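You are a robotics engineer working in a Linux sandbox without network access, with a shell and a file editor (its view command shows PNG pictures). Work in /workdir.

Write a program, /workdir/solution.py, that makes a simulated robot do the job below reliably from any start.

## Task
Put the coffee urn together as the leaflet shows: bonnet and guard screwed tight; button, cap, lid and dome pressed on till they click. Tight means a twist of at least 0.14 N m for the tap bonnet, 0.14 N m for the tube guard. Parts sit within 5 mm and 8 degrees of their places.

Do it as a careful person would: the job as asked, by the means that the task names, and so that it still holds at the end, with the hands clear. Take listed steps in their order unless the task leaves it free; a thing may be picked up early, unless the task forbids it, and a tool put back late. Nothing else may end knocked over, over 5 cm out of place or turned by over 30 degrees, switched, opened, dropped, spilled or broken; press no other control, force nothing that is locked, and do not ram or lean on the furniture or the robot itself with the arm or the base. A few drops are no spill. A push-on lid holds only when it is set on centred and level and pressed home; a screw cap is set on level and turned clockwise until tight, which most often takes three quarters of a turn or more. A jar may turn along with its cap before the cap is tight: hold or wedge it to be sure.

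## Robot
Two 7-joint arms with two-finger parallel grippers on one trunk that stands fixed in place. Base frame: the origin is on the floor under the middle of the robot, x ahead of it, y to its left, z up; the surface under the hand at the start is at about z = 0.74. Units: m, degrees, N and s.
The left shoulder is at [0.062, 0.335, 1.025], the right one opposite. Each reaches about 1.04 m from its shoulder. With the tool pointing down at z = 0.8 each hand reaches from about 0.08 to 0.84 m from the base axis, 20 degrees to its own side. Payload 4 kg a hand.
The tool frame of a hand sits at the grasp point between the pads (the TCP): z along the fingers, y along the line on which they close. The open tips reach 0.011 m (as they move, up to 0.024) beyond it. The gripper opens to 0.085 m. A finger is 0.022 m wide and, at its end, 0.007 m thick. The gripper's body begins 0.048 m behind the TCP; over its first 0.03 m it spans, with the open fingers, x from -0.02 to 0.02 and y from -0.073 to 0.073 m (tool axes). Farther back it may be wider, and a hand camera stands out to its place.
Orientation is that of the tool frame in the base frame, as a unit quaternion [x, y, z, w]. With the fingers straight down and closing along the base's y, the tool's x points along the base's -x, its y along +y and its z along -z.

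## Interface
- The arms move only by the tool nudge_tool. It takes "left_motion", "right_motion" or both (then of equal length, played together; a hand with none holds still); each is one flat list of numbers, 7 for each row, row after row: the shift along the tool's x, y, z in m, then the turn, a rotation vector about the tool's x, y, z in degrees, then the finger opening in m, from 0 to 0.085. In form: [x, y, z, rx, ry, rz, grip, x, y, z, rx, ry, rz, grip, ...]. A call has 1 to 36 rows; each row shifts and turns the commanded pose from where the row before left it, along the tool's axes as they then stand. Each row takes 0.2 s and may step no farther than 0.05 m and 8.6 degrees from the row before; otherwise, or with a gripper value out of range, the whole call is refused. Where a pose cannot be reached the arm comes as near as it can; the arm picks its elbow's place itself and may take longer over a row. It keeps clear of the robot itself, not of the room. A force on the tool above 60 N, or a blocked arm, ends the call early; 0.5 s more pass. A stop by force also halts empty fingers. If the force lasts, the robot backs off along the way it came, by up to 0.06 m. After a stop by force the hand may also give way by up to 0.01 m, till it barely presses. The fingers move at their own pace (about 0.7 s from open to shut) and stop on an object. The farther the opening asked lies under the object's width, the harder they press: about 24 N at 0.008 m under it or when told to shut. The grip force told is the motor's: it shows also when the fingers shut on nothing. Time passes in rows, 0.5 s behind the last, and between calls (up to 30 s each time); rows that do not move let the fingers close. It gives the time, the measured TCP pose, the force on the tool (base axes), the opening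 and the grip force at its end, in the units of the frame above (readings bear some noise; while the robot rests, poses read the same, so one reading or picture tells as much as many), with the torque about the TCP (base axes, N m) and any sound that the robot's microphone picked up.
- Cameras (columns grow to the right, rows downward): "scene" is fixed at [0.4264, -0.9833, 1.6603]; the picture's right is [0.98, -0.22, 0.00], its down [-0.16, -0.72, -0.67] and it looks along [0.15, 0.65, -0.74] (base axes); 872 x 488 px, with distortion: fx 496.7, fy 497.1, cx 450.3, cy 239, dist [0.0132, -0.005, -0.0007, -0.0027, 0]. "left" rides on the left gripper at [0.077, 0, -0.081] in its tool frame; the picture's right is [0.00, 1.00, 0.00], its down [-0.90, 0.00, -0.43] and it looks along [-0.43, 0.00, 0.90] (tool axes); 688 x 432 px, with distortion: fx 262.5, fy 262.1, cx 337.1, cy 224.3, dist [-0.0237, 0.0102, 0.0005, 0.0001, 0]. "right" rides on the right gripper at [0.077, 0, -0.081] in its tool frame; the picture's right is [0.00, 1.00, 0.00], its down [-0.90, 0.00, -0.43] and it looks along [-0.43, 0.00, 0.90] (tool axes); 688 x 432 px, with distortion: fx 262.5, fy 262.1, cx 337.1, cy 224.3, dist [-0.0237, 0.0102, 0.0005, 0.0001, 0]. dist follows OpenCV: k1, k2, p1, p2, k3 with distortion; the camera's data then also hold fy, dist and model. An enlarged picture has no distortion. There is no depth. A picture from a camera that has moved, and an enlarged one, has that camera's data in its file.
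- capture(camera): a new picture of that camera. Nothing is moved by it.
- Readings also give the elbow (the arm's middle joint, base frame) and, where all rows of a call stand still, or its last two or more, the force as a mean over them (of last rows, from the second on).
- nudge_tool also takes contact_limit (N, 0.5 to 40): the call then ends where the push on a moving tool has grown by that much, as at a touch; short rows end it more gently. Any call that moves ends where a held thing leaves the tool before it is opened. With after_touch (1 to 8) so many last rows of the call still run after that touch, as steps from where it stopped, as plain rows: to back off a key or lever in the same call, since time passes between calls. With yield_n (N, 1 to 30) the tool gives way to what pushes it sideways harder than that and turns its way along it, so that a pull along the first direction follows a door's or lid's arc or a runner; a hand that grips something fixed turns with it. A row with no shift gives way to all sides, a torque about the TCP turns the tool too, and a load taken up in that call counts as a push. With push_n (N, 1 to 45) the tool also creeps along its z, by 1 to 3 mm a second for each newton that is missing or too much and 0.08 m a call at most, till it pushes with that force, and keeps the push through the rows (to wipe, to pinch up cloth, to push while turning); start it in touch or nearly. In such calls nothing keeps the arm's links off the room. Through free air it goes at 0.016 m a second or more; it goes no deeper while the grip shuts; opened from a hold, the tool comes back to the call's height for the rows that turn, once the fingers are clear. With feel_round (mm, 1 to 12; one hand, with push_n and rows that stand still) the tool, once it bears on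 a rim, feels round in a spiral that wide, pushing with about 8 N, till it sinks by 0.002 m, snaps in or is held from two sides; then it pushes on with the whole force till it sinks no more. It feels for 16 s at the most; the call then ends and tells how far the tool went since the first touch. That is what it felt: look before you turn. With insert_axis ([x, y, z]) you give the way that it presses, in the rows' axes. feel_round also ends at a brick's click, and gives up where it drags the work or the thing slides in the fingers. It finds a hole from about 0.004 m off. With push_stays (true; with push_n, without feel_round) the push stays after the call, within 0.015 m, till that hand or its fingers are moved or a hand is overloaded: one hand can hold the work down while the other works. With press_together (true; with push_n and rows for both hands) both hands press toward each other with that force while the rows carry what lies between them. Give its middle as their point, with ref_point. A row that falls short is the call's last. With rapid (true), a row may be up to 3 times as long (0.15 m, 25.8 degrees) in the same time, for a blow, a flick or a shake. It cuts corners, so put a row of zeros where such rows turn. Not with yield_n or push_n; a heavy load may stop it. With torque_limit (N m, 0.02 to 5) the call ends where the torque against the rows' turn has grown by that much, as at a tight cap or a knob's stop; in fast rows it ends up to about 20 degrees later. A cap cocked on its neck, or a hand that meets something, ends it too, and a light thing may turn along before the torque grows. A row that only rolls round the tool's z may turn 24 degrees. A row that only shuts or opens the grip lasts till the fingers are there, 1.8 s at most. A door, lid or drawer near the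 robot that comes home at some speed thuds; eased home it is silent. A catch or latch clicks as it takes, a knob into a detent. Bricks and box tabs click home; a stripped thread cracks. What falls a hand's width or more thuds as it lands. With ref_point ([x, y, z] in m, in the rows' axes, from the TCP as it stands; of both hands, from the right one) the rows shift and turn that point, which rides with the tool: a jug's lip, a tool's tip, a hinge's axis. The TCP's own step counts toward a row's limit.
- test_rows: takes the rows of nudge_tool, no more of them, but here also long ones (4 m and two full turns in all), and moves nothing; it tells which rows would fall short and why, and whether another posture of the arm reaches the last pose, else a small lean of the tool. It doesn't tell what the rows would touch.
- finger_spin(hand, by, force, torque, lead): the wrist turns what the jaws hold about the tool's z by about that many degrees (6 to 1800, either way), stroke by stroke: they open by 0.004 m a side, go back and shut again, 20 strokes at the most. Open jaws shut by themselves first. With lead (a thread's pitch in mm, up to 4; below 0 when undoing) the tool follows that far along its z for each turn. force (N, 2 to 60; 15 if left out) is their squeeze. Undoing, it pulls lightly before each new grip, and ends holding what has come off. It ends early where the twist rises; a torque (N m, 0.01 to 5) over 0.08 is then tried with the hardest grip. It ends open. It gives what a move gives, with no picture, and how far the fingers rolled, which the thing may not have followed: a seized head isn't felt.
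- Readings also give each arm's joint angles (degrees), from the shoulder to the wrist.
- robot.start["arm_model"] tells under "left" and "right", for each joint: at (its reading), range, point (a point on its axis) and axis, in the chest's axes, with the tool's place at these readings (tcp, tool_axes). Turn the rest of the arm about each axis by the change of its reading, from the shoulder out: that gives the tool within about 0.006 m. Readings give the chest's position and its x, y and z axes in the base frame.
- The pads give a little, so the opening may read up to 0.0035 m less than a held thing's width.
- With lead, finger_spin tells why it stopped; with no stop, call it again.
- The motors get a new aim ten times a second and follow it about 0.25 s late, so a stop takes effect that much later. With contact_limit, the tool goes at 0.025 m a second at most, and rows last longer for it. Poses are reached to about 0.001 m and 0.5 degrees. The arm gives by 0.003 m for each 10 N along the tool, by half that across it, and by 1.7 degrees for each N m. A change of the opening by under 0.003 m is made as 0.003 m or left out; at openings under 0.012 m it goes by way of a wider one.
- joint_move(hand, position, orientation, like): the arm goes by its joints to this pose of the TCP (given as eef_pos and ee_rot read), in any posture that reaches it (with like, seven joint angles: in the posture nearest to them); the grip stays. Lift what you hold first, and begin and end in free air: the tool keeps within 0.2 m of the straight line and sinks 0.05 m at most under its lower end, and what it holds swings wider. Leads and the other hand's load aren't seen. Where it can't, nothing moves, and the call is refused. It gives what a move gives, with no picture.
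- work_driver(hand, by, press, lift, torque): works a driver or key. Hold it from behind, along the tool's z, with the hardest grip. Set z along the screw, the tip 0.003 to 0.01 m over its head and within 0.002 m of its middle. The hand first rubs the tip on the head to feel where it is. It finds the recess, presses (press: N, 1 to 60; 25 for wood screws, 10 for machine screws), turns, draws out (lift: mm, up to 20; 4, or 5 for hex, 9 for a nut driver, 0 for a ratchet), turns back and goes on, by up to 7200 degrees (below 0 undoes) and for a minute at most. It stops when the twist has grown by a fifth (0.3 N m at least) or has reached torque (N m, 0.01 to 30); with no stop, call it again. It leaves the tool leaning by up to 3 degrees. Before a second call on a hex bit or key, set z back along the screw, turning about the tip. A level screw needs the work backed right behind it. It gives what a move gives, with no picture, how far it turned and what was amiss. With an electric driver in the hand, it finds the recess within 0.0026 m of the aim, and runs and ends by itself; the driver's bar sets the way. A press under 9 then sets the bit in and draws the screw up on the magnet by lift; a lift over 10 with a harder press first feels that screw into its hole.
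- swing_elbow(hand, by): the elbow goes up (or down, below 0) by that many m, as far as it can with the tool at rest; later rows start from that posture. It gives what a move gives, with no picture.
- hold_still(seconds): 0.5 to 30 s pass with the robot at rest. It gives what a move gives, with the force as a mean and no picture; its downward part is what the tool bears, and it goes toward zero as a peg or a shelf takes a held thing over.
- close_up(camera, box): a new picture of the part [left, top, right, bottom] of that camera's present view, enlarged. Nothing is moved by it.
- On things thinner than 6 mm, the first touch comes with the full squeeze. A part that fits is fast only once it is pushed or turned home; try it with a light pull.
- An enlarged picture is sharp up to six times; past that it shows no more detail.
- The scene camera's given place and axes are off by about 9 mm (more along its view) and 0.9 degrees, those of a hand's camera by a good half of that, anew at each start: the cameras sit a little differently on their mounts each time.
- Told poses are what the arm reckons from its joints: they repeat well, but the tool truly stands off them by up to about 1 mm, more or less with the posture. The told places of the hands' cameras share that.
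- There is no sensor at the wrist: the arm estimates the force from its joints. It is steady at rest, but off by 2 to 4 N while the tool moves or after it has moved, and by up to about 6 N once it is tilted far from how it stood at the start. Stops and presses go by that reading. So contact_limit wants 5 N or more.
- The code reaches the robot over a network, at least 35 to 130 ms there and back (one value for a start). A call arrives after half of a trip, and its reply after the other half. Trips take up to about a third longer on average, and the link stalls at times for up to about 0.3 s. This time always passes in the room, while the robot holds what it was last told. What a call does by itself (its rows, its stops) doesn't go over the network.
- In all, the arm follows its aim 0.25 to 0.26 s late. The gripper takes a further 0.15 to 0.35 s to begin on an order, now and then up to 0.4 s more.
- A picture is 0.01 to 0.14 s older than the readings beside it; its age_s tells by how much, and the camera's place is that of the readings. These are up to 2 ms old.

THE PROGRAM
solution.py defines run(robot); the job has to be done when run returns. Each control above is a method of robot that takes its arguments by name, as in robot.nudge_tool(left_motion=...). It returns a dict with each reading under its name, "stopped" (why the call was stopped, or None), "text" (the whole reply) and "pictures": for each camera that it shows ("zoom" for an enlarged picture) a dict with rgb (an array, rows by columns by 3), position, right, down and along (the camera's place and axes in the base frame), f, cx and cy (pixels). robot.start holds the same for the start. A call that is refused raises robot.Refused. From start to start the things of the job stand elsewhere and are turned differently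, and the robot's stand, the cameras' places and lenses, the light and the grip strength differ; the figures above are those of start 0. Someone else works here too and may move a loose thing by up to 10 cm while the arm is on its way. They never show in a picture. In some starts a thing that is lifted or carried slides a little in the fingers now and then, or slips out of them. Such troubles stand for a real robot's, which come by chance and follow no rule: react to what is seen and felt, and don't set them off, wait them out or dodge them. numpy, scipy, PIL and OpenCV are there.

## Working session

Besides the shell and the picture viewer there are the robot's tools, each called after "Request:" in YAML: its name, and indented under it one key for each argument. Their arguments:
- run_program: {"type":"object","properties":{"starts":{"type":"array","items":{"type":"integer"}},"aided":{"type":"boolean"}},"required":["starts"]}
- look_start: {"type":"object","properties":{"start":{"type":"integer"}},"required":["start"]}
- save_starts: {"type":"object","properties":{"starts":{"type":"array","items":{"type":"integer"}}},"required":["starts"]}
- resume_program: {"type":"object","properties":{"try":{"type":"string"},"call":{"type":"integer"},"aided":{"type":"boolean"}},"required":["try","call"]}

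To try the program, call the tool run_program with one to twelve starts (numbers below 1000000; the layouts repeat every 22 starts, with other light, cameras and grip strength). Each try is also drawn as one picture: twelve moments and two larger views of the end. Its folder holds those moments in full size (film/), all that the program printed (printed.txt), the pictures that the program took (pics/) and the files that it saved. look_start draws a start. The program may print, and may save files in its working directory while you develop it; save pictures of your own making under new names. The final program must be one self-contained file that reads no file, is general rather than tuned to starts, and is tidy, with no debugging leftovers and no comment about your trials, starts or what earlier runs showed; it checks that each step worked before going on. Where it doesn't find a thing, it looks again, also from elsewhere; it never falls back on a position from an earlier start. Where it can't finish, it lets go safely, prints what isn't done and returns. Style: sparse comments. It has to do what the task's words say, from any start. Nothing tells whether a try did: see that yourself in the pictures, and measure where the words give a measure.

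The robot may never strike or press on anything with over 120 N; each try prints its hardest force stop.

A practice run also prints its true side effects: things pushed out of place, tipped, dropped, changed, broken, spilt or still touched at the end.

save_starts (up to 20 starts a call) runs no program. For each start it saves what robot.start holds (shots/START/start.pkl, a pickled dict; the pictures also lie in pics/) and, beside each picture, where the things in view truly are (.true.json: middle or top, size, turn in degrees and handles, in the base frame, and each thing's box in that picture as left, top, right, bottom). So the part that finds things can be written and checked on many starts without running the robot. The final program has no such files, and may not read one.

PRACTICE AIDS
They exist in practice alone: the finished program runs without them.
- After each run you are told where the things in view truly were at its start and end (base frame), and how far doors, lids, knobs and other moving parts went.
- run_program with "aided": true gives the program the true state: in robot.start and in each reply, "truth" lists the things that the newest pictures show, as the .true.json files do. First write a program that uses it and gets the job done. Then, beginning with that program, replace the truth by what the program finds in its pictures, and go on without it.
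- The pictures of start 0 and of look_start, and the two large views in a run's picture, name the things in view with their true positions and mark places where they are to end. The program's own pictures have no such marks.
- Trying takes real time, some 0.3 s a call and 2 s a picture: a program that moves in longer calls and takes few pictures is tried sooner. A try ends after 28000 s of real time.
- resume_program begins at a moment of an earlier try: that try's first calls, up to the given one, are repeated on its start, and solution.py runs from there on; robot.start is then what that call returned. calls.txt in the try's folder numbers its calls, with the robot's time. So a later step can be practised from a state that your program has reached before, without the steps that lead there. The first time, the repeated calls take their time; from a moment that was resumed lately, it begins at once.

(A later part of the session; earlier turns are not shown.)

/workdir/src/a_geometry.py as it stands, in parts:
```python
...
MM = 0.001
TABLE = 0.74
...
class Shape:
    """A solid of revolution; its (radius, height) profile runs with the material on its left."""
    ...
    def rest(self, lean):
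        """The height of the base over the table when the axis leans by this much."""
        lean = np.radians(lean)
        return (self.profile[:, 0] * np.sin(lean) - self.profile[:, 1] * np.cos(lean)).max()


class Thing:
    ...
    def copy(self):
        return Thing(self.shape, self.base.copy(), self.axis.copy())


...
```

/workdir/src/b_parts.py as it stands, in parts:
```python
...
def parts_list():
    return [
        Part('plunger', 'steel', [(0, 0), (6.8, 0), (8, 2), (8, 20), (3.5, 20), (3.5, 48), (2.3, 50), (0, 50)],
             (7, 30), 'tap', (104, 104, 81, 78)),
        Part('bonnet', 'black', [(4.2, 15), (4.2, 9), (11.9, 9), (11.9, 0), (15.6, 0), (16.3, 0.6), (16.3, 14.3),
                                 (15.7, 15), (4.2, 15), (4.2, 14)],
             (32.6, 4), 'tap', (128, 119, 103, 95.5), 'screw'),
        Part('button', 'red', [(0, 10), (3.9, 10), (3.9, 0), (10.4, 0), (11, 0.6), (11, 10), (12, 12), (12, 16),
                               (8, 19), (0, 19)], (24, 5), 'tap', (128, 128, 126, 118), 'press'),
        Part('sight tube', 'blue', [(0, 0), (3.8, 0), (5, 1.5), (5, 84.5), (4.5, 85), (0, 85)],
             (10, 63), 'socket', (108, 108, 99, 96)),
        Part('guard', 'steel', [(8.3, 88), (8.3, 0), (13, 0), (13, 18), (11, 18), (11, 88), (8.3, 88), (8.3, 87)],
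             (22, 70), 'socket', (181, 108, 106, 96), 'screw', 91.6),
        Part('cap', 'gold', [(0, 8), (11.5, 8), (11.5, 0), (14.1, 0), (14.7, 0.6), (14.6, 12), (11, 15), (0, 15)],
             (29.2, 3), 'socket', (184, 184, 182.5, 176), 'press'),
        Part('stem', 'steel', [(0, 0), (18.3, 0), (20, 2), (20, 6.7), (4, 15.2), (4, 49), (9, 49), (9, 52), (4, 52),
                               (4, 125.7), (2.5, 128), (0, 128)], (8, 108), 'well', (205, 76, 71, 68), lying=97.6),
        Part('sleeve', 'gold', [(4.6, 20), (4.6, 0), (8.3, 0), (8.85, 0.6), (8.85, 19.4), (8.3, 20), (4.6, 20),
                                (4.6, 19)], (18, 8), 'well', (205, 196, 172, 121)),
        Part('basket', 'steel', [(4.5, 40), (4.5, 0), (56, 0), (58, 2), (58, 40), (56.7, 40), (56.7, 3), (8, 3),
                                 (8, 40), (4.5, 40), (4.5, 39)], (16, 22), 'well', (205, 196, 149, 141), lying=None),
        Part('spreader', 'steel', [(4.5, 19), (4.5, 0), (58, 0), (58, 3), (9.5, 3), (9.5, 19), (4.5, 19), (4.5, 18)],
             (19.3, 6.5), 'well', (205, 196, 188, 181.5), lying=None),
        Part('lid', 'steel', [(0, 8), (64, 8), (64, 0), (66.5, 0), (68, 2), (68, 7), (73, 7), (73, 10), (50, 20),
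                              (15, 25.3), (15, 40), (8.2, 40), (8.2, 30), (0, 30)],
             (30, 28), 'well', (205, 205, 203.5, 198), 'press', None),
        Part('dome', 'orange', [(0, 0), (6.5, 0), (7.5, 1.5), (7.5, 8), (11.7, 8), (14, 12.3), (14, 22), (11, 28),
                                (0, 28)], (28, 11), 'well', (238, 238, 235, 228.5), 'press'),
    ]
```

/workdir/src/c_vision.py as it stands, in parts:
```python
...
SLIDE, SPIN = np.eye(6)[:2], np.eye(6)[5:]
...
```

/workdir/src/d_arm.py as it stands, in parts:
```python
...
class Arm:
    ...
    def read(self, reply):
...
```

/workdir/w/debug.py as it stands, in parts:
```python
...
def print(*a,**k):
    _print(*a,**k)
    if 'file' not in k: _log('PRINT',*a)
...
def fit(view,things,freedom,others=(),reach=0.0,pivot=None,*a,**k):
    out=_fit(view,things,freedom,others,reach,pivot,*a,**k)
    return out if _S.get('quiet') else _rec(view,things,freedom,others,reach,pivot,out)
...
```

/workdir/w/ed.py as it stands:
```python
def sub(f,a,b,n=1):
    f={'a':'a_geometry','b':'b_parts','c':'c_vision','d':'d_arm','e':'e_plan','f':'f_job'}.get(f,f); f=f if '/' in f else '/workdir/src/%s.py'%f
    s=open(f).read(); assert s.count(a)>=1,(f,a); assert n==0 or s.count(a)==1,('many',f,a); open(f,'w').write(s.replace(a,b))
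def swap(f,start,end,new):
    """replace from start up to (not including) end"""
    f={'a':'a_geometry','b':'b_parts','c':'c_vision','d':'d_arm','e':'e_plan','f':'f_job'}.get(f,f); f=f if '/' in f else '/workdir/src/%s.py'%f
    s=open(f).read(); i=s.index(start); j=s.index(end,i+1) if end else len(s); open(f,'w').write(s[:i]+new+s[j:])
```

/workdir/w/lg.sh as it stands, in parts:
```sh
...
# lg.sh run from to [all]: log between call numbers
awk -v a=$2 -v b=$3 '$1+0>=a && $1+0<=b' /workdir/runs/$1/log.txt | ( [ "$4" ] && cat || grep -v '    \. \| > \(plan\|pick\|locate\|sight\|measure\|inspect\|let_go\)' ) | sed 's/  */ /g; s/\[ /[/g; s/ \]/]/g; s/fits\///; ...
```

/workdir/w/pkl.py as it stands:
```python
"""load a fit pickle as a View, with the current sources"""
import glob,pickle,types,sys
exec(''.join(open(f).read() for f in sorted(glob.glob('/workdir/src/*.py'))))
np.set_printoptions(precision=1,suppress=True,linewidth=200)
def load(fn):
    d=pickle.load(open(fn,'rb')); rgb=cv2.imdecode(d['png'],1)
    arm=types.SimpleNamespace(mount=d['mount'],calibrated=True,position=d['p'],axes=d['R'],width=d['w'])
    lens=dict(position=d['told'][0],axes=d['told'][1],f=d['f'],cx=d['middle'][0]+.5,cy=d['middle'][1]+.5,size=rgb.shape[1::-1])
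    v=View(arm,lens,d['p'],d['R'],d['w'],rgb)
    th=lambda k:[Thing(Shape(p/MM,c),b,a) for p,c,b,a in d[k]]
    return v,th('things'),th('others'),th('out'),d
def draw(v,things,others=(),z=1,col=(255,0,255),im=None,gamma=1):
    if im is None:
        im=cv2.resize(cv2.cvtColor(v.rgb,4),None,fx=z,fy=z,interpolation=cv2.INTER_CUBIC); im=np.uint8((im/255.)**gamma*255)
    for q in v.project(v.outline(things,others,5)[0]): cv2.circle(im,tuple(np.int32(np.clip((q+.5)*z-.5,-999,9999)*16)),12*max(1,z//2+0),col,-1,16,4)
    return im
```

View /workdir/w/m1.png

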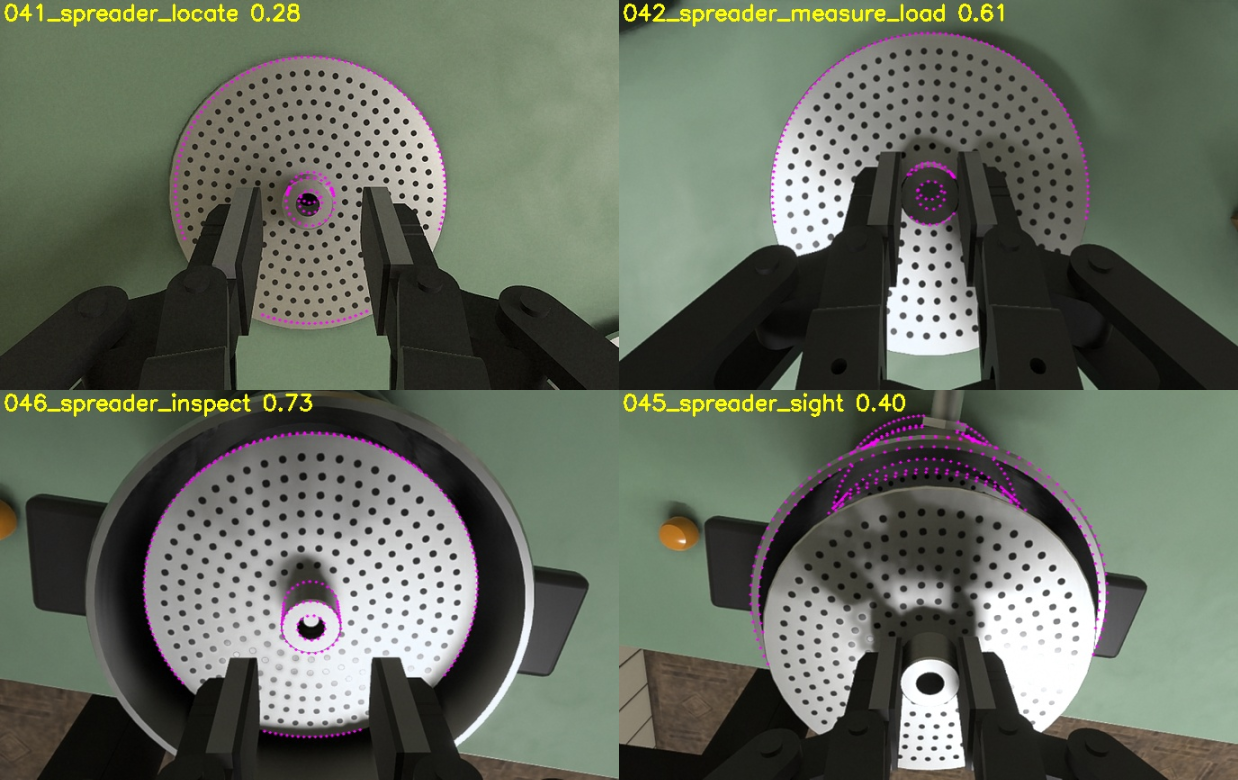

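```bash
cd /workdir && nproc && cat > w/opt.py <<'E'
"""opt.py part: refine a part's profile on the saved close-ups"""
exec(open('/workdir/w/pkl.py').read())
name=sys.argv[1]; part={p.name:p for p in parts_list()}[name]; short=name.split()[-1]
P0=part.shape.profile/MM
data=[]
for ctx in ('locate','inspect'):
    fs=sorted(glob.glob('/workdir/runs/0[12]*/fits/*_%s_%s.pkl'%(short,ctx)))
    fs=[f for f in fs if f.split('/')[3]>='019']
    seen={}
    for f in fs:
        r=f.split('/')[3]; seen[r]=seen.get(r,0)+1
        if seen[r]>2: continue
        v,th,oth,out,d=load(f)
        if d['q']<0.2: continue
        t=out[0]
        if ctx=='inspect':
            if part.finish=='screw': continue
            z=part.seat
        else:
            z=TABLE+part.shape.rest(t.lean)+(0.005 if name=='sight tube' else 0)
            if name=='sight tube': z=t.base[2]
        data.append((v,np.r_[t.base[:2],z],t.axis,oth,ctx))
def score(P,show=False):
    s=Shape(P,part.shape.colour); qs=[]
    for v,b,a,oth,ctx in data:
        o,q=fit(v,[Thing(s,b,a)],np.r_[SLIDE*0.003,np.eye(6)[2:3]*0.0005],oth,0.004 if show else 0)
        qs.append(q)
    if show: print(' '.join('%s%.2f'%(d[4][0],q) for d,q in zip(data,qs)))
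    return np.mean(qs)
groups=[]
for c in (0,1):
    for val in sorted(set(P0[:,c])):
        if val==0: continue
        groups.append((c,np.abs(P0[:,c]-val)<0.01))
P=P0.copy(); best=score(P); score(P,True)
for step in (1.2,0.6,0.6,0.3):
    for c,m in groups:
        for sgn in (1,-1):
            moved=False
            for _ in range(3):
                Q=P.copy(); Q[m,c]+=sgn*step
                if (Q<0).any(): break
                try: s=score(Q)
                except Exception: break
                if s>best+0.003: P,best,moved=Q,s,True
                else: break
            if moved: break
score(P,True)
print(name,'%.3f'%best,[tuple(round(float(x),1) for x in p) for p in P])
print('   was',[tuple(round(float(x),1) for x in p) for p in P0])
E
for p in plunger bonnet button "sight tube" guard cap stem sleeve basket spreader lid dome; do (OMP_NUM_THREADS=1 OPENBLAS_NUM_THREADS=1 timeout 550 python3 w/opt.py "$p" > "/tmp/opt_$p.txt" 2>&1 &) ; done; sleep 100; cat /tmp/opt_*.txt
```

```text
2
l0.69 l0.60 l0.48 l0.65 l0.52 i0.69 i0.57 i0.46 i0.58 i0.47
l0.70 l0.62 l0.66 l0.66 l0.66 i0.70 i0.61 i0.64 i0.63 i0.61
basket 0.650 [(4.5, 41.2), (4.5, 0.0), (56.0, 0.0), (58.0, 2.0), (58.0, 41.2), (56.7, 41.2), (56.7, 4.2), (8.0, 4.2), (8.0, 41.2), (4.5, 41.2), (4.5, 39.0)]
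   was [(4.5, 40.0), (4.5, 0.0), (56.0, 0.0), (58.0, 2.0), (58.0, 40.0), (56.7, 40.0), (56.7, 3.0), (8.0, 3.0), (8.0, 40.0), (4.5, 40.0), (4.5, 39.0)]
l0.49 l0.45 l0.49 l0.50 l0.52 l0.48 l0.50
l0.60 l0.65 l0.66 l0.69 l0.68 l0.71 l0.69
bonnet 0.668 [(4.2, 16.2), (4.2, 10.2), (11.9, 10.2), (11.9, 0.0), (15.6, 0.0), (16.0, 0.0), (16.0, 16.4), (14.5, 16.2), (4.2, 16.2), (4.2, 14.0)]
   was [(4.2, 15.0), (4.2, 9.0), (11.9, 9.0), (11.9, 0.0), (15.6, 0.0), (16.3, 0.6), (16.3, 14.3), (15.7, 15.0), (4.2, 15.0), (4.2, 14.0)]
l0.81 l0.75 l0.78 l0.79 l0.77 l0.75 l0.77 i0.83 i0.80 i0.78 i0.82 i0.84 i0.79 i0.82
l0.81 l0.75 l0.79 l0.81 l0.80 l0.77 l0.80 i0.84 i0.80 i0.80 i0.84 i0.86 i0.83 i0.83
button 0.809 [(0.0, 10.0), (3.9, 10.0), (3.9, 0.0), (10.4, 0.0), (11.0, 0.6), (11.0, 10.0), (12.0, 12.0), (12.0, 16.3), (8.0, 19.0), (0.0, 19.0)]
   was [(0.0, 10.0), (3.9, 10.0), (3.9, 0.0), (10.4, 0.0), (11.0, 0.6), (11.0, 10.0), (12.0, 12.0), (12.0, 16.0), (8.0, 19.0), (0.0, 19.0)]
l0.64 l0.71 l0.72 l0.71 l0.67 i0.69 i0.70 i0.62 i0.41 i0.48
l0.70 l0.79 l0.80 l0.79 l0.78 i0.76 i0.78 i0.74 i0.54 i0.71
cap 0.717 [(0.0, 8.0), (11.5, 8.0), (11.5, 0.0), (14.1, 0.0), (14.4, 0.6), (14.6, 13.2), (11.0, 16.2), (0.0, 16.2)]
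   was [(0.0, 8.0), (11.5, 8.0), (11.5, 0.0), (14.1, 0.0), (14.7, 0.6), (14.6, 12.0), (11.0, 15.0), (0.0, 15.0)]
l0.69 l0.68 l0.75 l0.76 i0.79 i0.78 i0.81 i0.80
l0.75 l0.71 l0.78 l0.79 i0.80 i0.80 i0.80 i0.82
dome 0.782 [(0.0, 0.0), (6.5, 0.0), (7.5, 1.5), (7.5, 8.0), (11.7, 8.0), (14.0, 12.3), (14.0, 21.4), (11.0, 27.7), (0.0, 27.7)]
   was [(0.0, 0.0), (6.5, 0.0), (7.5, 1.5), (7.5, 8.0), (11.7, 8.0), (14.0, 12.3), (14.0, 22.0), (11.0, 28.0), (0.0, 28.0)]
l0.56 l0.63 l0.52 l0.60 l0.58 l0.53 l0.47 l0.52 l0.47 l0.53 l0.61 l0.48 l0.52
l0.62 l0.67 l0.60 l0.61 l0.62 l0.56 l0.54 l0.62 l0.51 l0.61 l0.66 l0.53 l0.61
guard 0.596 [(8.6, 88.0), (8.6, 0.0), (13.3, 0.0), (13.3, 16.8), (11.0, 16.8), (11.0, 88.0), (8.6, 88.0), (8.6, 87.0)]
   was [(8.3, 88.0), (8.3, 0.0), (13.0, 0.0), (13.0, 18.0), (11.0, 18.0), (11.0, 88.0), (8.3, 88.0), (8.3, 87.0)]
l0.68 l0.69 l0.64 l0.68 l0.62 i0.64 i0.59 i0.63 i0.57
l0.71 l0.70 l0.73 l0.73 l0.75 i0.71 i0.70 i0.69 i0.72
lid 0.717 [(0.0, 8.0), (64.0, 8.0), (64.0, 0.0), (66.5, 0.0), (68.0, 2.0), (68.0, 7.0), (73.0, 7.0), (73.0, 11.2), (50.0, 20.0), (15.0, 26.5), (15.0, 40.6), (8.5, 40.6), (8.5, 27.6), (0.0, 27.6)]
   was [(0.0, 8.0), (64.0, 8.0), (64.0, 0.0), (66.5, 0.0), (68.0, 2.0), (68.0, 7.0), (73.0, 7.0), (73.0, 10.0), (50.0, 20.0), (15.0, 25.3), (15.0, 40.0), (8.2, 40.0), (8.2, 30.0), (0.0, 30.0)]
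l0.70 l0.66 l0.66 l0.71 l0.72 l0.68 i0.65 i0.76 i0.75 i0.70 i0.71 i0.74
l0.70 l0.66 l0.68 l0.72 l0.74 l0.70 i0.66 i0.76 i0.76 i0.71 i0.72 i0.75
plunger 0.713 [(0.0, 0.0), (6.8, 0.0), (8.0, 2.0), (8.0, 20.0), (3.5, 20.0), (3.5, 48.0), (2.3, 50.6), (0.0, 50.6)]
   was [(0.0, 0.0), (6.8, 0.0), (8.0, 2.0), (8.0, 20.0), (3.5, 20.0), (3.5, 48.0), (2.3, 50.0), (0.0, 50.0)]
l0.70 l0.66 l0.65 l0.67 l0.69 l0.66 l0.67 i0.66 i0.61 i0.59 i0.61 i0.63 i0.61 i0.63
l0.79 l0.71 l0.71 l0.74 l0.77 l0.74 l0.73 i0.74 i0.65 i0.64 i0.68 i0.69 i0.67 i0.69
sight tube 0.711 [(0.0, 0.0), (3.8, 0.0), (5.0, 1.5), (5.0, 84.5), (3.3, 85.0), (0.0, 85.0)]
   was [(0.0, 0.0), (3.8, 0.0), (5.0, 1.5), (5.0, 84.5), (4.5, 85.0), (0.0, 85.0)]
l0.77 l0.69 l0.74 l0.75 l0.58 i0.70 i0.64 i0.59 i0.62 i0.65
l0.80 l0.73 l0.78 l0.76 l0.68 i0.72 i0.67 i0.68 i0.67 i0.70
sleeve 0.719 [(4.6, 20.3), (4.6, 0.0), (7.1, 0.0), (8.8, 0.0), (8.8, 19.4), (7.1, 20.3), (4.6, 20.3), (4.6, 19.0)]
   was [(4.6, 20.0), (4.6, 0.0), (8.3, 0.0), (8.8, 0.6), (8.8, 19.4), (8.3, 20.0), (4.6, 20.0), (4.6, 19.0)]
l0.44 l0.40 l0.36 l0.32 l0.28 l0.26 l0.34 l0.37 l0.30 l0.35 i0.41 i0.35 i0.38 i0.31
l0.67 l0.68 l0.71 l0.69 l0.70 l0.68 l0.68 l0.69 l0.65 l0.66 i0.73 i0.75 i0.74 i0.78
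spreader 0.701 [(4.5, 19.0), (4.5, 0.0), (59.2, 0.0), (59.2, 3.0), (10.1, 3.0), (10.1, 19.0), (4.5, 19.0), (4.5, 18.0)]
   was [(4.5, 19.0), (4.5, 0.0), (58.0, 0.0), (58.0, 3.0), (9.5, 3.0), (9.5, 19.0), (4.5, 19.0), (4.5, 18.0)]
l0.71 l0.72 l0.67 l0.73 l0.73 l0.73 i0.62 i0.70 i0.63 i0.63 i0.72
l0.76 l0.73 l0.73 l0.80 l0.79 l0.75 i0.64 i0.68 i0.66 i0.68 i0.73
stem 0.723 [(0.0, 0.0), (18.3, 0.0), (20.0, 5.0), (20.0, 6.7), (4.0, 15.2), (4.0, 49.0), (9.0, 49.0), (9.0, 53.2), (4.0, 53.2), (4.0, 125.7), (2.5, 129.2), (0.0, 129.2)]
   was [(0.0, 0.0), (18.3, 0.0), (20.0, 2.0), (20.0, 6.7), (4.0, 15.2), (4.0, 49.0), (9.0, 49.0), (9.0, 52.0), (4.0, 52.0), (4.0, 125.7), (2.5, 128.0), (0.0, 128.0)]
```

```bash
cd /workdir && python3 - <<'E'
exec(open('/workdir/w/ed.py').read())
sub('b',"[(4.5, 19), (4.5, 0), (58, 0), (58, 3), (9.5, 3), (9.5, 19), (4.5, 19), (4.5, 18)],","[(4.5, 19), (4.5, 0), (59, 0), (59, 3), (10, 3), (10, 19), (4.5, 19), (4.5, 18)],")
sub('b',"[(8.3, 88), (8.3, 0), (13, 0), (13, 18), (11, 18), (11, 88), (8.3, 88), (8.3, 87)],","[(8.5, 88), (8.5, 0), (13.2, 0), (13.2, 17), (11, 17), (11, 88), (8.5, 88), (8.5, 87)],")
sub('b',"(5, 84.5), (4.5, 85), (0, 85)]","(5, 84), (3.5, 85), (0, 85)]")
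sub('b',"""(15.6, 0), (16.3, 0.6), (16.3, 14.3),
                                 (15.7, 15), (4.2, 15), (4.2, 14)],""","""(16.1, 0), (16.1, 15), (4.2, 15),
                                 (4.2, 14)],""")
sub('b',"(14.1, 0), (14.7, 0.6), (14.6, 12), (11, 15), (0, 15)]","(14.5, 0), (14.6, 12.3), (11, 15.3), (0, 15.3)]")
sub('b',"(73, 7), (73, 10), (50, 20),\n                              (15, 25.3)","(73, 7), (73, 10.6), (50, 20),\n                              (15, 26)")
sub('b',"(4, 49), (9, 49), (9, 52), (4, 52),\n                               (4, 125.7), (2.5, 128), (0, 128)]","(4, 49), (9, 49), (9, 53), (4, 53),\n                               (4, 125.7), (2.5, 128.5), (0, 128.5)]")
E
grep -n "PRINT" runs/019_start6/log.txt | head -5; awk '/> install guard/{f=1} f{print}' runs/019_start6/log.txt | sed 's/  */ /g; s/stopped in row/STOP/' | grep -v "fit fits\|> plan\|> locate" | cut -c1-230 | head -60
```

```text
225:164 t301 PRINT Trying again: the right hand was held up on its way.
228:165 t302 PRINT Trying again: the right hand was held up on its way.
231:166 t303 PRINT Trying again: the right hand was held up on its way.
234:167 t304 PRINT Trying again: the right hand was held up on its way.
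237:168 t305 PRINT Trying again: the right hand was held up on its way.
152 t275 > install guard
152 t275 > pick guard
152 t275 < plan right [120. -40.] [460. 15. 0.] [-33.7 50. ] cpu1.2
153 t279 . r 12 [ 495. -528. 169.9] [ 81.9 -26.6] F [ 0.1 -0.1 -0.2] Tz-0.02 w33.6 q-11,31,-4 
154 t282 . r 6 [ 466.7 -634.1 69.4] [119.9 -39.8] F [-1.5 -0.6 0.8] Tz0.18 w33.6 q-20,38,4 
155 t282 < locate err [ 1.8 -2.7 0.3] tilt 91.6/92 cpu2.1
156 t285 . r 1 [ 464.7 -637.1 69. ] [122.6 -39.8] F [0.3 0.6 0.7] Tz-0.14 w33.6 
157 t286 . r 2 [ 464.1 -639.1 69.9] [122.6 -39.8] F [0. 1.3 0.5] Tz-0.10 w33.6 
158 t287 . r 2 [ 465.4 -638.3 69. ] [122.6 -39.8] F [0.2 2. 0.5] Tz-0.16 w33.6 
159 t289 . r 9 c6 [ 465.5 -637.5 28.3] [122.6 -39.8] F [-0.5 -1.4 -0.1] Tz0.12 w33.6 
160 t290 . r 2 [ 465.4 -637.6 28. ] [122.6 -39.8] F [ 0.5 -1. 0.3] Tz-0.02 w33.6 
161 t291 . r 1 [ 464.5 -638.4 28.2] [123.2 -39.8] F [-0.1 -1.1 0.4] Tz0.07 w22.1 
162 t293 . r 4 [ 465.3 -637.6 68.9] [123.1 -39.8] F [ 0.5 -0.2 -0.3] Tz-0.16 w22.1 b54.1 
162 t293 > set_down right 
163 t297 . r 12 [ 414.7 -424.2 261.2] [ 62.1 -11.3] F [ 0.8 0.9 -0.5] Tz-0.08 w22.1 b203.6 q47,51,106 
164 t301 . r 19 [441.8 -61.4 153. ] [-15.5 39.6] F [-0.6 -1.4 1. ] Tz0.23 w22.1 b58.4 q93,106,137 right hand out of reach, approached as far as the arm can: row 16 (row 16: joint 7 at its end (1 is at the shoulder); short by 0.016
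164 t301 PRINT Trying again: the right hand was held up on its way.
164 t301 > insert right guard 
165 t302 . r 12 [447. -70.9 161.5] [-17. 40.] F [0.3 0. 0.2] Tz0.17 w22.1 b66.9 q87,109,143 right hand out of reach, approached as far as the arm can: row 1 (row 1: joint 7 at its end (1 is at the shoulder); short by 0.01 m and 2.
165 t302 PRINT Trying again: the right hand was held up on its way.
165 t302 > set_down right 
166 t303 . r 5 [447. -70.8 161.7] [-16.9 39.9] F [ 0.5 -0.1 0.4] Tz0.22 w22.1 b67.1 q87,109,143 right hand out of reach, approached as far as the arm can: row 1 (row 1: joint 7 at its end (1 is at the shoulder); short by 0.021 m a
166 t303 PRINT Trying again: the right hand was held up on its way.
166 t303 > insert right guard 
167 t304 . r 11 [450.4 -79. 168.7] [-18.6 40.7] F [-0.2 -0.9 0.5] Tz0.22 w22.1 b74.1 q84,110,147 right hand out of reach, approached as far as the arm can: row 1 (row 1: joint 7 at its end (1 is at the shoulder); short by 0.013 m 
167 t304 PRINT Trying again: the right hand was held up on its way.
167 t304 > set_down right 
168 t305 . r 5 [450.4 -78.9 168.6] [-18.6 40.6] F [-0.2 -0.9 0.4] Tz0.23 w22.1 b74.0 q84,110,147 right hand out of reach, approached as far as the arm can: row 1 (row 1: joint 7 at its end (1 is at the shoulder); short by 0.023 m 
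168 t305 PRINT Trying again: the right hand was held up on its way.
168 t305 > insert right guard 
169 t306 . r 11 [453.5 -84.7 174. ] [-19.6 40.9] F [ 0.7 -0.5 0.6] Tz0.05 w22.1 b79.4 q83,110,149 right hand out of reach, approached as far as the arm can: row 1 (row 1: joint 7 at its end (1 is at the shoulder); short by 0.015 m
169 t306 PRINT Trying again: the right hand was held up on its way.
169 t306 > set_down right 
170 t307 . r 5 [453.5 -84.6 173.8] [-19.6 41. ] F [ 0.7 -0.4 0.5] Tz0.02 w22.1 b79.2 q83,110,149 right hand out of reach, approached as far as the arm can: row 1 (row 1: joint 7 at its end (1 is at the shoulder); short by 0.024 m 
170 t307 PRINT Trying again: the right hand was held up on its way.
170 t307 > insert right guard 
171 t308 . r 10 [456.6 -89.8 178.5] [-20.7 41.4] F [ 0. -0.7 0.1] Tz0.25 w22.1 b83.9 q81,110,151 right hand out of reach, approached as far as the arm can: row 1 (row 1: joint 7 at its end (1 is at the shoulder); short by 0.018 m 
171 t308 PRINT Trying again: the right hand was held up on its way.
171 t308 > set_down right 
172 t309 . r 6 [456.6 -89.9 178.3] [-20.7 41.4] F [ 0.1 -0.5 0.2] Tz0.24 w22.1 b83.7 q81,110,151 right hand out of reach, approached as far as the arm can: row 1 (row 1: joint 7 at its end (1 is at the shoulder); short by 0.021 m 
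172 t309 PRINT Trying again: the right hand was held up on its way.
172 t309 > insert right guard 
173 t310 . r 10 [459.4 -94.1 182.1] [-21.5 41.5] F [-0.4 -0.5 -0.7] Tz0.13 w22.1 b87.5 q80,110,151 right hand out of reach, approached as far as the arm can: row 1 (row 1: joint 7 at its end (1 is at the shoulder); short by 0.018 
173 t310 PRINT Trying again: the right hand was held up on its way.
173 t310 > set_down right 
174 t311 . r 6 [459.2 -94. 182. ] [-21.5 41.5] F [-0.5 -0.5 -0.7] Tz0.13 w22.1 b87.4 q80,110,151 right hand out of reach, approached as far as the arm can: row 1 (row 1: joint 7 at its end (1 is at the shoulder); short by 0.022 m 
174 t311 PRINT Trying again: the right hand was held up on its way.
174 t311 > insert right guard 
175 t312 . r 10 [ 472.1 -117.3 206. ] [-25.6 42.8] F [-1.1 -1.9 -0.9] Tz0.21 w22.1 b111.4 q73,109,159 right hand out of reach, approached as far as the arm can: row 2 (row 2: joint 6, 7 at its end (1 is at the shoulder); short by 
175 t312 PRINT Trying again: the right hand was held up on its way.
175 t312 PRINT Stopping: the guard could not be fitted.
175 t312 > set_down right 
176 t313 . r 7 [ 472. -117.1 205.9] [-25.6 42.8] F [-1.2 -1.7 -0.8] Tz0.20 w22.1 b111.3 q73,109,159 right hand out of reach, approached as far as the arm can: row 1 (row 1: joint 6, 7 at its end (1 is at the shoulder); short by 0.
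177 t314 . r 36 c6 [ 469.3 -118.1 196.5] [-25.6 42.8] F [ 0. -1. 0.] Tz0.19 w22.1 b101.9 right hand out of reach, approached as far as the arm can: row 3 (row 3: joint 7 at its end (1 is at the shoulder); short by 0.005 m and 0.0 
178 t315 . r 36 c6 [ 468.6 -118.5 191.7] [-25.1 42.6] F [ 0.1 -0.4 -0.4] Tz0.19 w22.1 b97.1 right hand out of reach, approached as far as the arm can: row 2 (row 2: joint 6, 7 at its end (1 is at the shoulder); short by 0.005 m an
179 t316 . r 9 c6 [ 466.8 -119. 184.7] [-25.1 42.6] F [ 1.1 1. -1.5] Tz0.01 w22.1 b90.1 right hand out of reach, approached as far as the arm can: row 2 (row 2: joint 6, 7 at its end (1 is at the shoulder); short by 0.003 m and 0.
179 t316 > let_go right
180 t317 . r 1 [ 466.9 -119.1 184.5] [-25.1 42.6] F [ 0.8 0.8 -1. ] Tz0.08 w31.9 b89.9 heard: thud
181 t318 . r 4 [ 473.2 -121.8 224.4] [-25.1 42.5] F [-1.4 1.4 0.9] Tz0.15 w31.9 
182 t319 . l 1 [429.6 330.5 379.9] [-0. 0.2] F [1.2 1.1 0.6] Tz-0.03 w85.2 
```

```bash
cd /workdir && grep -c swing runs/019_*/log.txt; grep -h -B1 " swing" runs/019_start0/log.txt runs/019_start6/log.txt | grep -v "^--" | sed 's/  */ /g; s/F \[.*w[0-9.]* //' | cut -c1-200 | head -50; grep -h "out of reach\|REFUSED" runs/019_start[012357]/log.txt | sed 's/  */ /g' | cut -c1-260 | head
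```

```text
runs/019_start0/log.txt:6
runs/019_start1/log.txt:13
runs/019_start2/log.txt:24
runs/019_start3/log.txt:2
runs/019_start5/log.txt:1
runs/019_start6/log.txt:2
runs/019_start7/log.txt:12
15 t25 . r 13 [ 501.3 -550.1 320.7] [-89.8 -0.1] q-1,29,44 
16 t27 . r swing b0.1 [ 500.8 -550.1 320.4] [-89.6 0. ] 1
25 t56 . r 6 [478.9 30.1 98.9] [101.4 9.9] q14,48,-37 
26 t58 . r swing b0.1 [478.7 30.6 97.9] [101.4 9.9] 1
200 t350 . r 14 [457.2 48.7 127.5] [-48. 61.7] b36.3 q90,71,49 
201 t353 . r swing b0.1 [457.7 49.1 127.7] [-48. 61.5] 1
211 t369 . r 3 [469.4 33.2 135.9] [87.2 10.2] 
212 t371 . r swing b0.1 [469.9 32.8 135.7] [87. 10.2] q31,37,-9 
409 t714 . r 10 [ 625.4 -448.6 68.3] [49. 30.] b34.9 q-41,50,-25 
410 t716 . r swing b0.1 [ 625.7 -448.6 68.6] [48.9 29.9] 1
419 t728 . r 10 [ 628.2 -446.2 70.2] [-11.3 0. ] q6,53,35 
420 t730 . r swing b0.1 [ 628.3 -445.8 69.9] [-11.1 0. ] 1
15 t24 . r 13 [ 500.6 -550.3 319.6] [-89.9 0.2] q8,34,65 
16 t26 . r swing b0.1 [ 500.3 -550.1 319.6] [-89.8 0.1] 1
183 t322 . r 9 [ 431.6 -419.6 378.5] [0.2 0.2] q42,37,106 
184 t325 . r swing b0.1 [ 431.7 -419.8 378.8] [0.2 0.2] q20,10,42 
16 t27 . r swing b0.1 [ 500.8 -550.1 320.4] [-89.6 0. ] F [-0.1 1.1 -0.6] Tz0.01 w85.3 q-23,25,6 right hand out of reach, approached as far as the arm can: row 1
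26 t58 . r swing b0.1 [478.7 30.6 97.9] [101.4 9.9] F [-1.4 0.8 -0.5] Tz0.03 w18.8 q27,43,-14 right hand out of reach, approached as far as the arm can: row 1
201 t353 . r swing b0.1 [457.7 49.1 127.7] [-48. 61.5] F [-1.1 -0.1 -2.1] Tz-0.26 w22.0 b36.4 q73,63,9 right hand out of reach, approached as far as the arm can: row 1
410 t716 . r swing b0.1 [ 625.7 -448.6 68.6] [48.9 29.9] F [-1. 1.8 -1.5] Tz-0.21 w20.0 b35.2 q-29,47,-3 right hand out of reach, approached as far as the arm can: row 1
420 t730 . r swing b0.1 [ 628.3 -445.8 69.9] [-11.1 0. ] F [-1. 1.7 -0.1] Tz-0.10 w32.1 q-1,50,20 right hand out of reach, approached as far as the arm can: row 1
22 t34 . r swing b0.1 [ 500.3 -280.6 319. ] [90.2 0. ] F [-0.8 -0.1 -1.3] Tz-0.20 w85.3 q-15,21,-33 right hand out of reach, approached as far as the arm can: row 1
70 t113 . r swing b0.1 [ 569.6 -190.1 167.1] [106. 4.7] F [-1.7 -0.7 0.1] Tz-0.16 w42.8 q7,37,-7 right hand out of reach, approached as far as the arm can: row 1
189 t326 . r swing b0.1 [543.5 57.5 129.1] [100.9 51.4] F [-2.5 1.8 -0.2] Tz-0.53 w22.0 b36.2 q13,51,-4 right hand out of reach, approached as far as the arm can: row 1
198 t340 . r swing b0.1 [540.6 75.9 136.3] [41.1 0.1] F [-0.9 2. -0.7] Tz0.04 w35.3 q51,53,27 right hand out of reach, approached as far as the arm can: row 1
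260 t476 . r swing b0.1 [ 683.7 -433.9 66.8] [-8.9 0.1] F [-0.9 1.3 0.1] Tz-0.01 w41.5 q-1,57,19 right hand out of reach, approached as far as the arm can: row 1
```

```bash
cd /workdir && for s in 0 1 7; do for p in button cap; do awk -v p="$p" '$0 ~ "> insert .* "p{f=1} f{print} /> let_go/{if(f) exit}' runs/019_start$s/log.txt | grep "  \. " | tail -9 | sed 's/  */ /g; s/stopped in row.*/TOUCH/; s/^[0-9]* t[0-9]* \. //; s/\[[^]]*\] \[[^]]*\] F//; s/Tz.*w[0-9.]* //' | tr '\n' '|' | cut -c1-420; echo; done; done
```

```text
r 2  [-0.4 0.6 -0.1] b132.0 |r 11 c6  [-1.5 -0.8 3.4] b119.4 |r 1  [-1.6 -1.1 4.6] b117.9 |r 1  [-0.9 -0.7 5.4] b117.1 |r 1  [-0.5 -1.2 5.5] b116.5 |r 1  [-0.2 -0.7 6.1] b116.1 |r 1  [ 0.6 -0.3 6.6] b115.0 |r 1  [ 1.1 -0.7 7.1] b114.7 |r 1  [ 1.2 -0.8 7.8] b113.8 heard: snap|

r 10 c6  [-1.5 0.9 0.8] b178.4 TOUCH|r 1  [-1.3 0.7 3.2] b178.3 |r 1  [-1.2 0.5 4.4] b178.2 |r 1  [-1.2 1.2 5.5] b178.1 |r 1  [-1.1 0.3 6.1] b178.0 |r 1  [-0.4 1.2 7.3] b178.0 |r 1  [-0.1 0.5 8. ] b177.8 |r 1  [0.2 1.1 8.9] b177.1 |r 1  [0.2 0.8 9.2] b176.3 heard: snap|

r 2  [-1.7 0.9 0.9] b130.4 |r 2  [-0.8 1.7 0.1] b130.7 |r 2  [-0.6 0.3 -0.5] b131.5 |r 2  [-1.2 0.1 -0.4] b130.1 |r 2  [ 0.1 0.5 -0.2] b131.0 |r 11 c6  [-1.5 0.4 5.3] b118.0 |r 1  [-2. 0.5 5.7] b116.9 |r 1  [-3.2 -0.5 6.5] b116.2 |r 1  [-4.5 -0.1 7.9] b115.6 heard: snap|

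r 2  [-2.2 0.4 -0.3] b186.8 |r 2  [-2.6 1.6 -0.4] b187.1 |r 10 c6  [-2.2 0.9 1.2] b178.3 TOUCH|r 1  [-2.2 0.8 2.4] b178.2 |r 1  [-2.5 0.9 3.9] b178.2 |r 1  [-3.1 0.5 6.7] b178.1 |r 1  [-3.5 0.5 8.2] b178.0 |r 1  [-2.4 0.9 9.1] b177.8 |r 1  [-3.1 0.9 10. ] b177.0 heard: snap|

r 2  [ 1.2 -0.4 -1.1] b131.9 |r 2  [ 1.6 -0.4 -1.1] b130.9 |r 11 c6  [ 0.1 -0.5 1.3] b120.4 TOUCH|r 1  [0.2 0.1 1.8] b120.3 |r 1  [-0.4 -0.4 2.9] b119.7 |r 1  [-1.4 -0.6 4.3] b118.6 |r 1  [-1.6 -1.2 4.6] b117.7 |r 1  [-2.3 -1. 5.5] b117.4 |r 1  [-3.3 -1.2 6.4] b116.2 heard: snap|

r 2  [ 0.3 -0.7 0.4] b186.6 |r 2  [ 0.2 -0.4 -1. ] b187.4 |r 10 c6  [0.8 0. 1.2] b179.7 TOUCH|r 1  [1. 0.1 2.5] b179.6 |r 1  [0.8 0. 4.2] b179.5 |r 1  [ 0.5 -0.2 5.5] b179.5 |r 1  [0.5 0.6 7.8] b179.3 |r 1  [-0.3 -0.4 9.3] b179.2 |r 1  [-0.4 0.3 9. ] b178.5 heard: snap|
```

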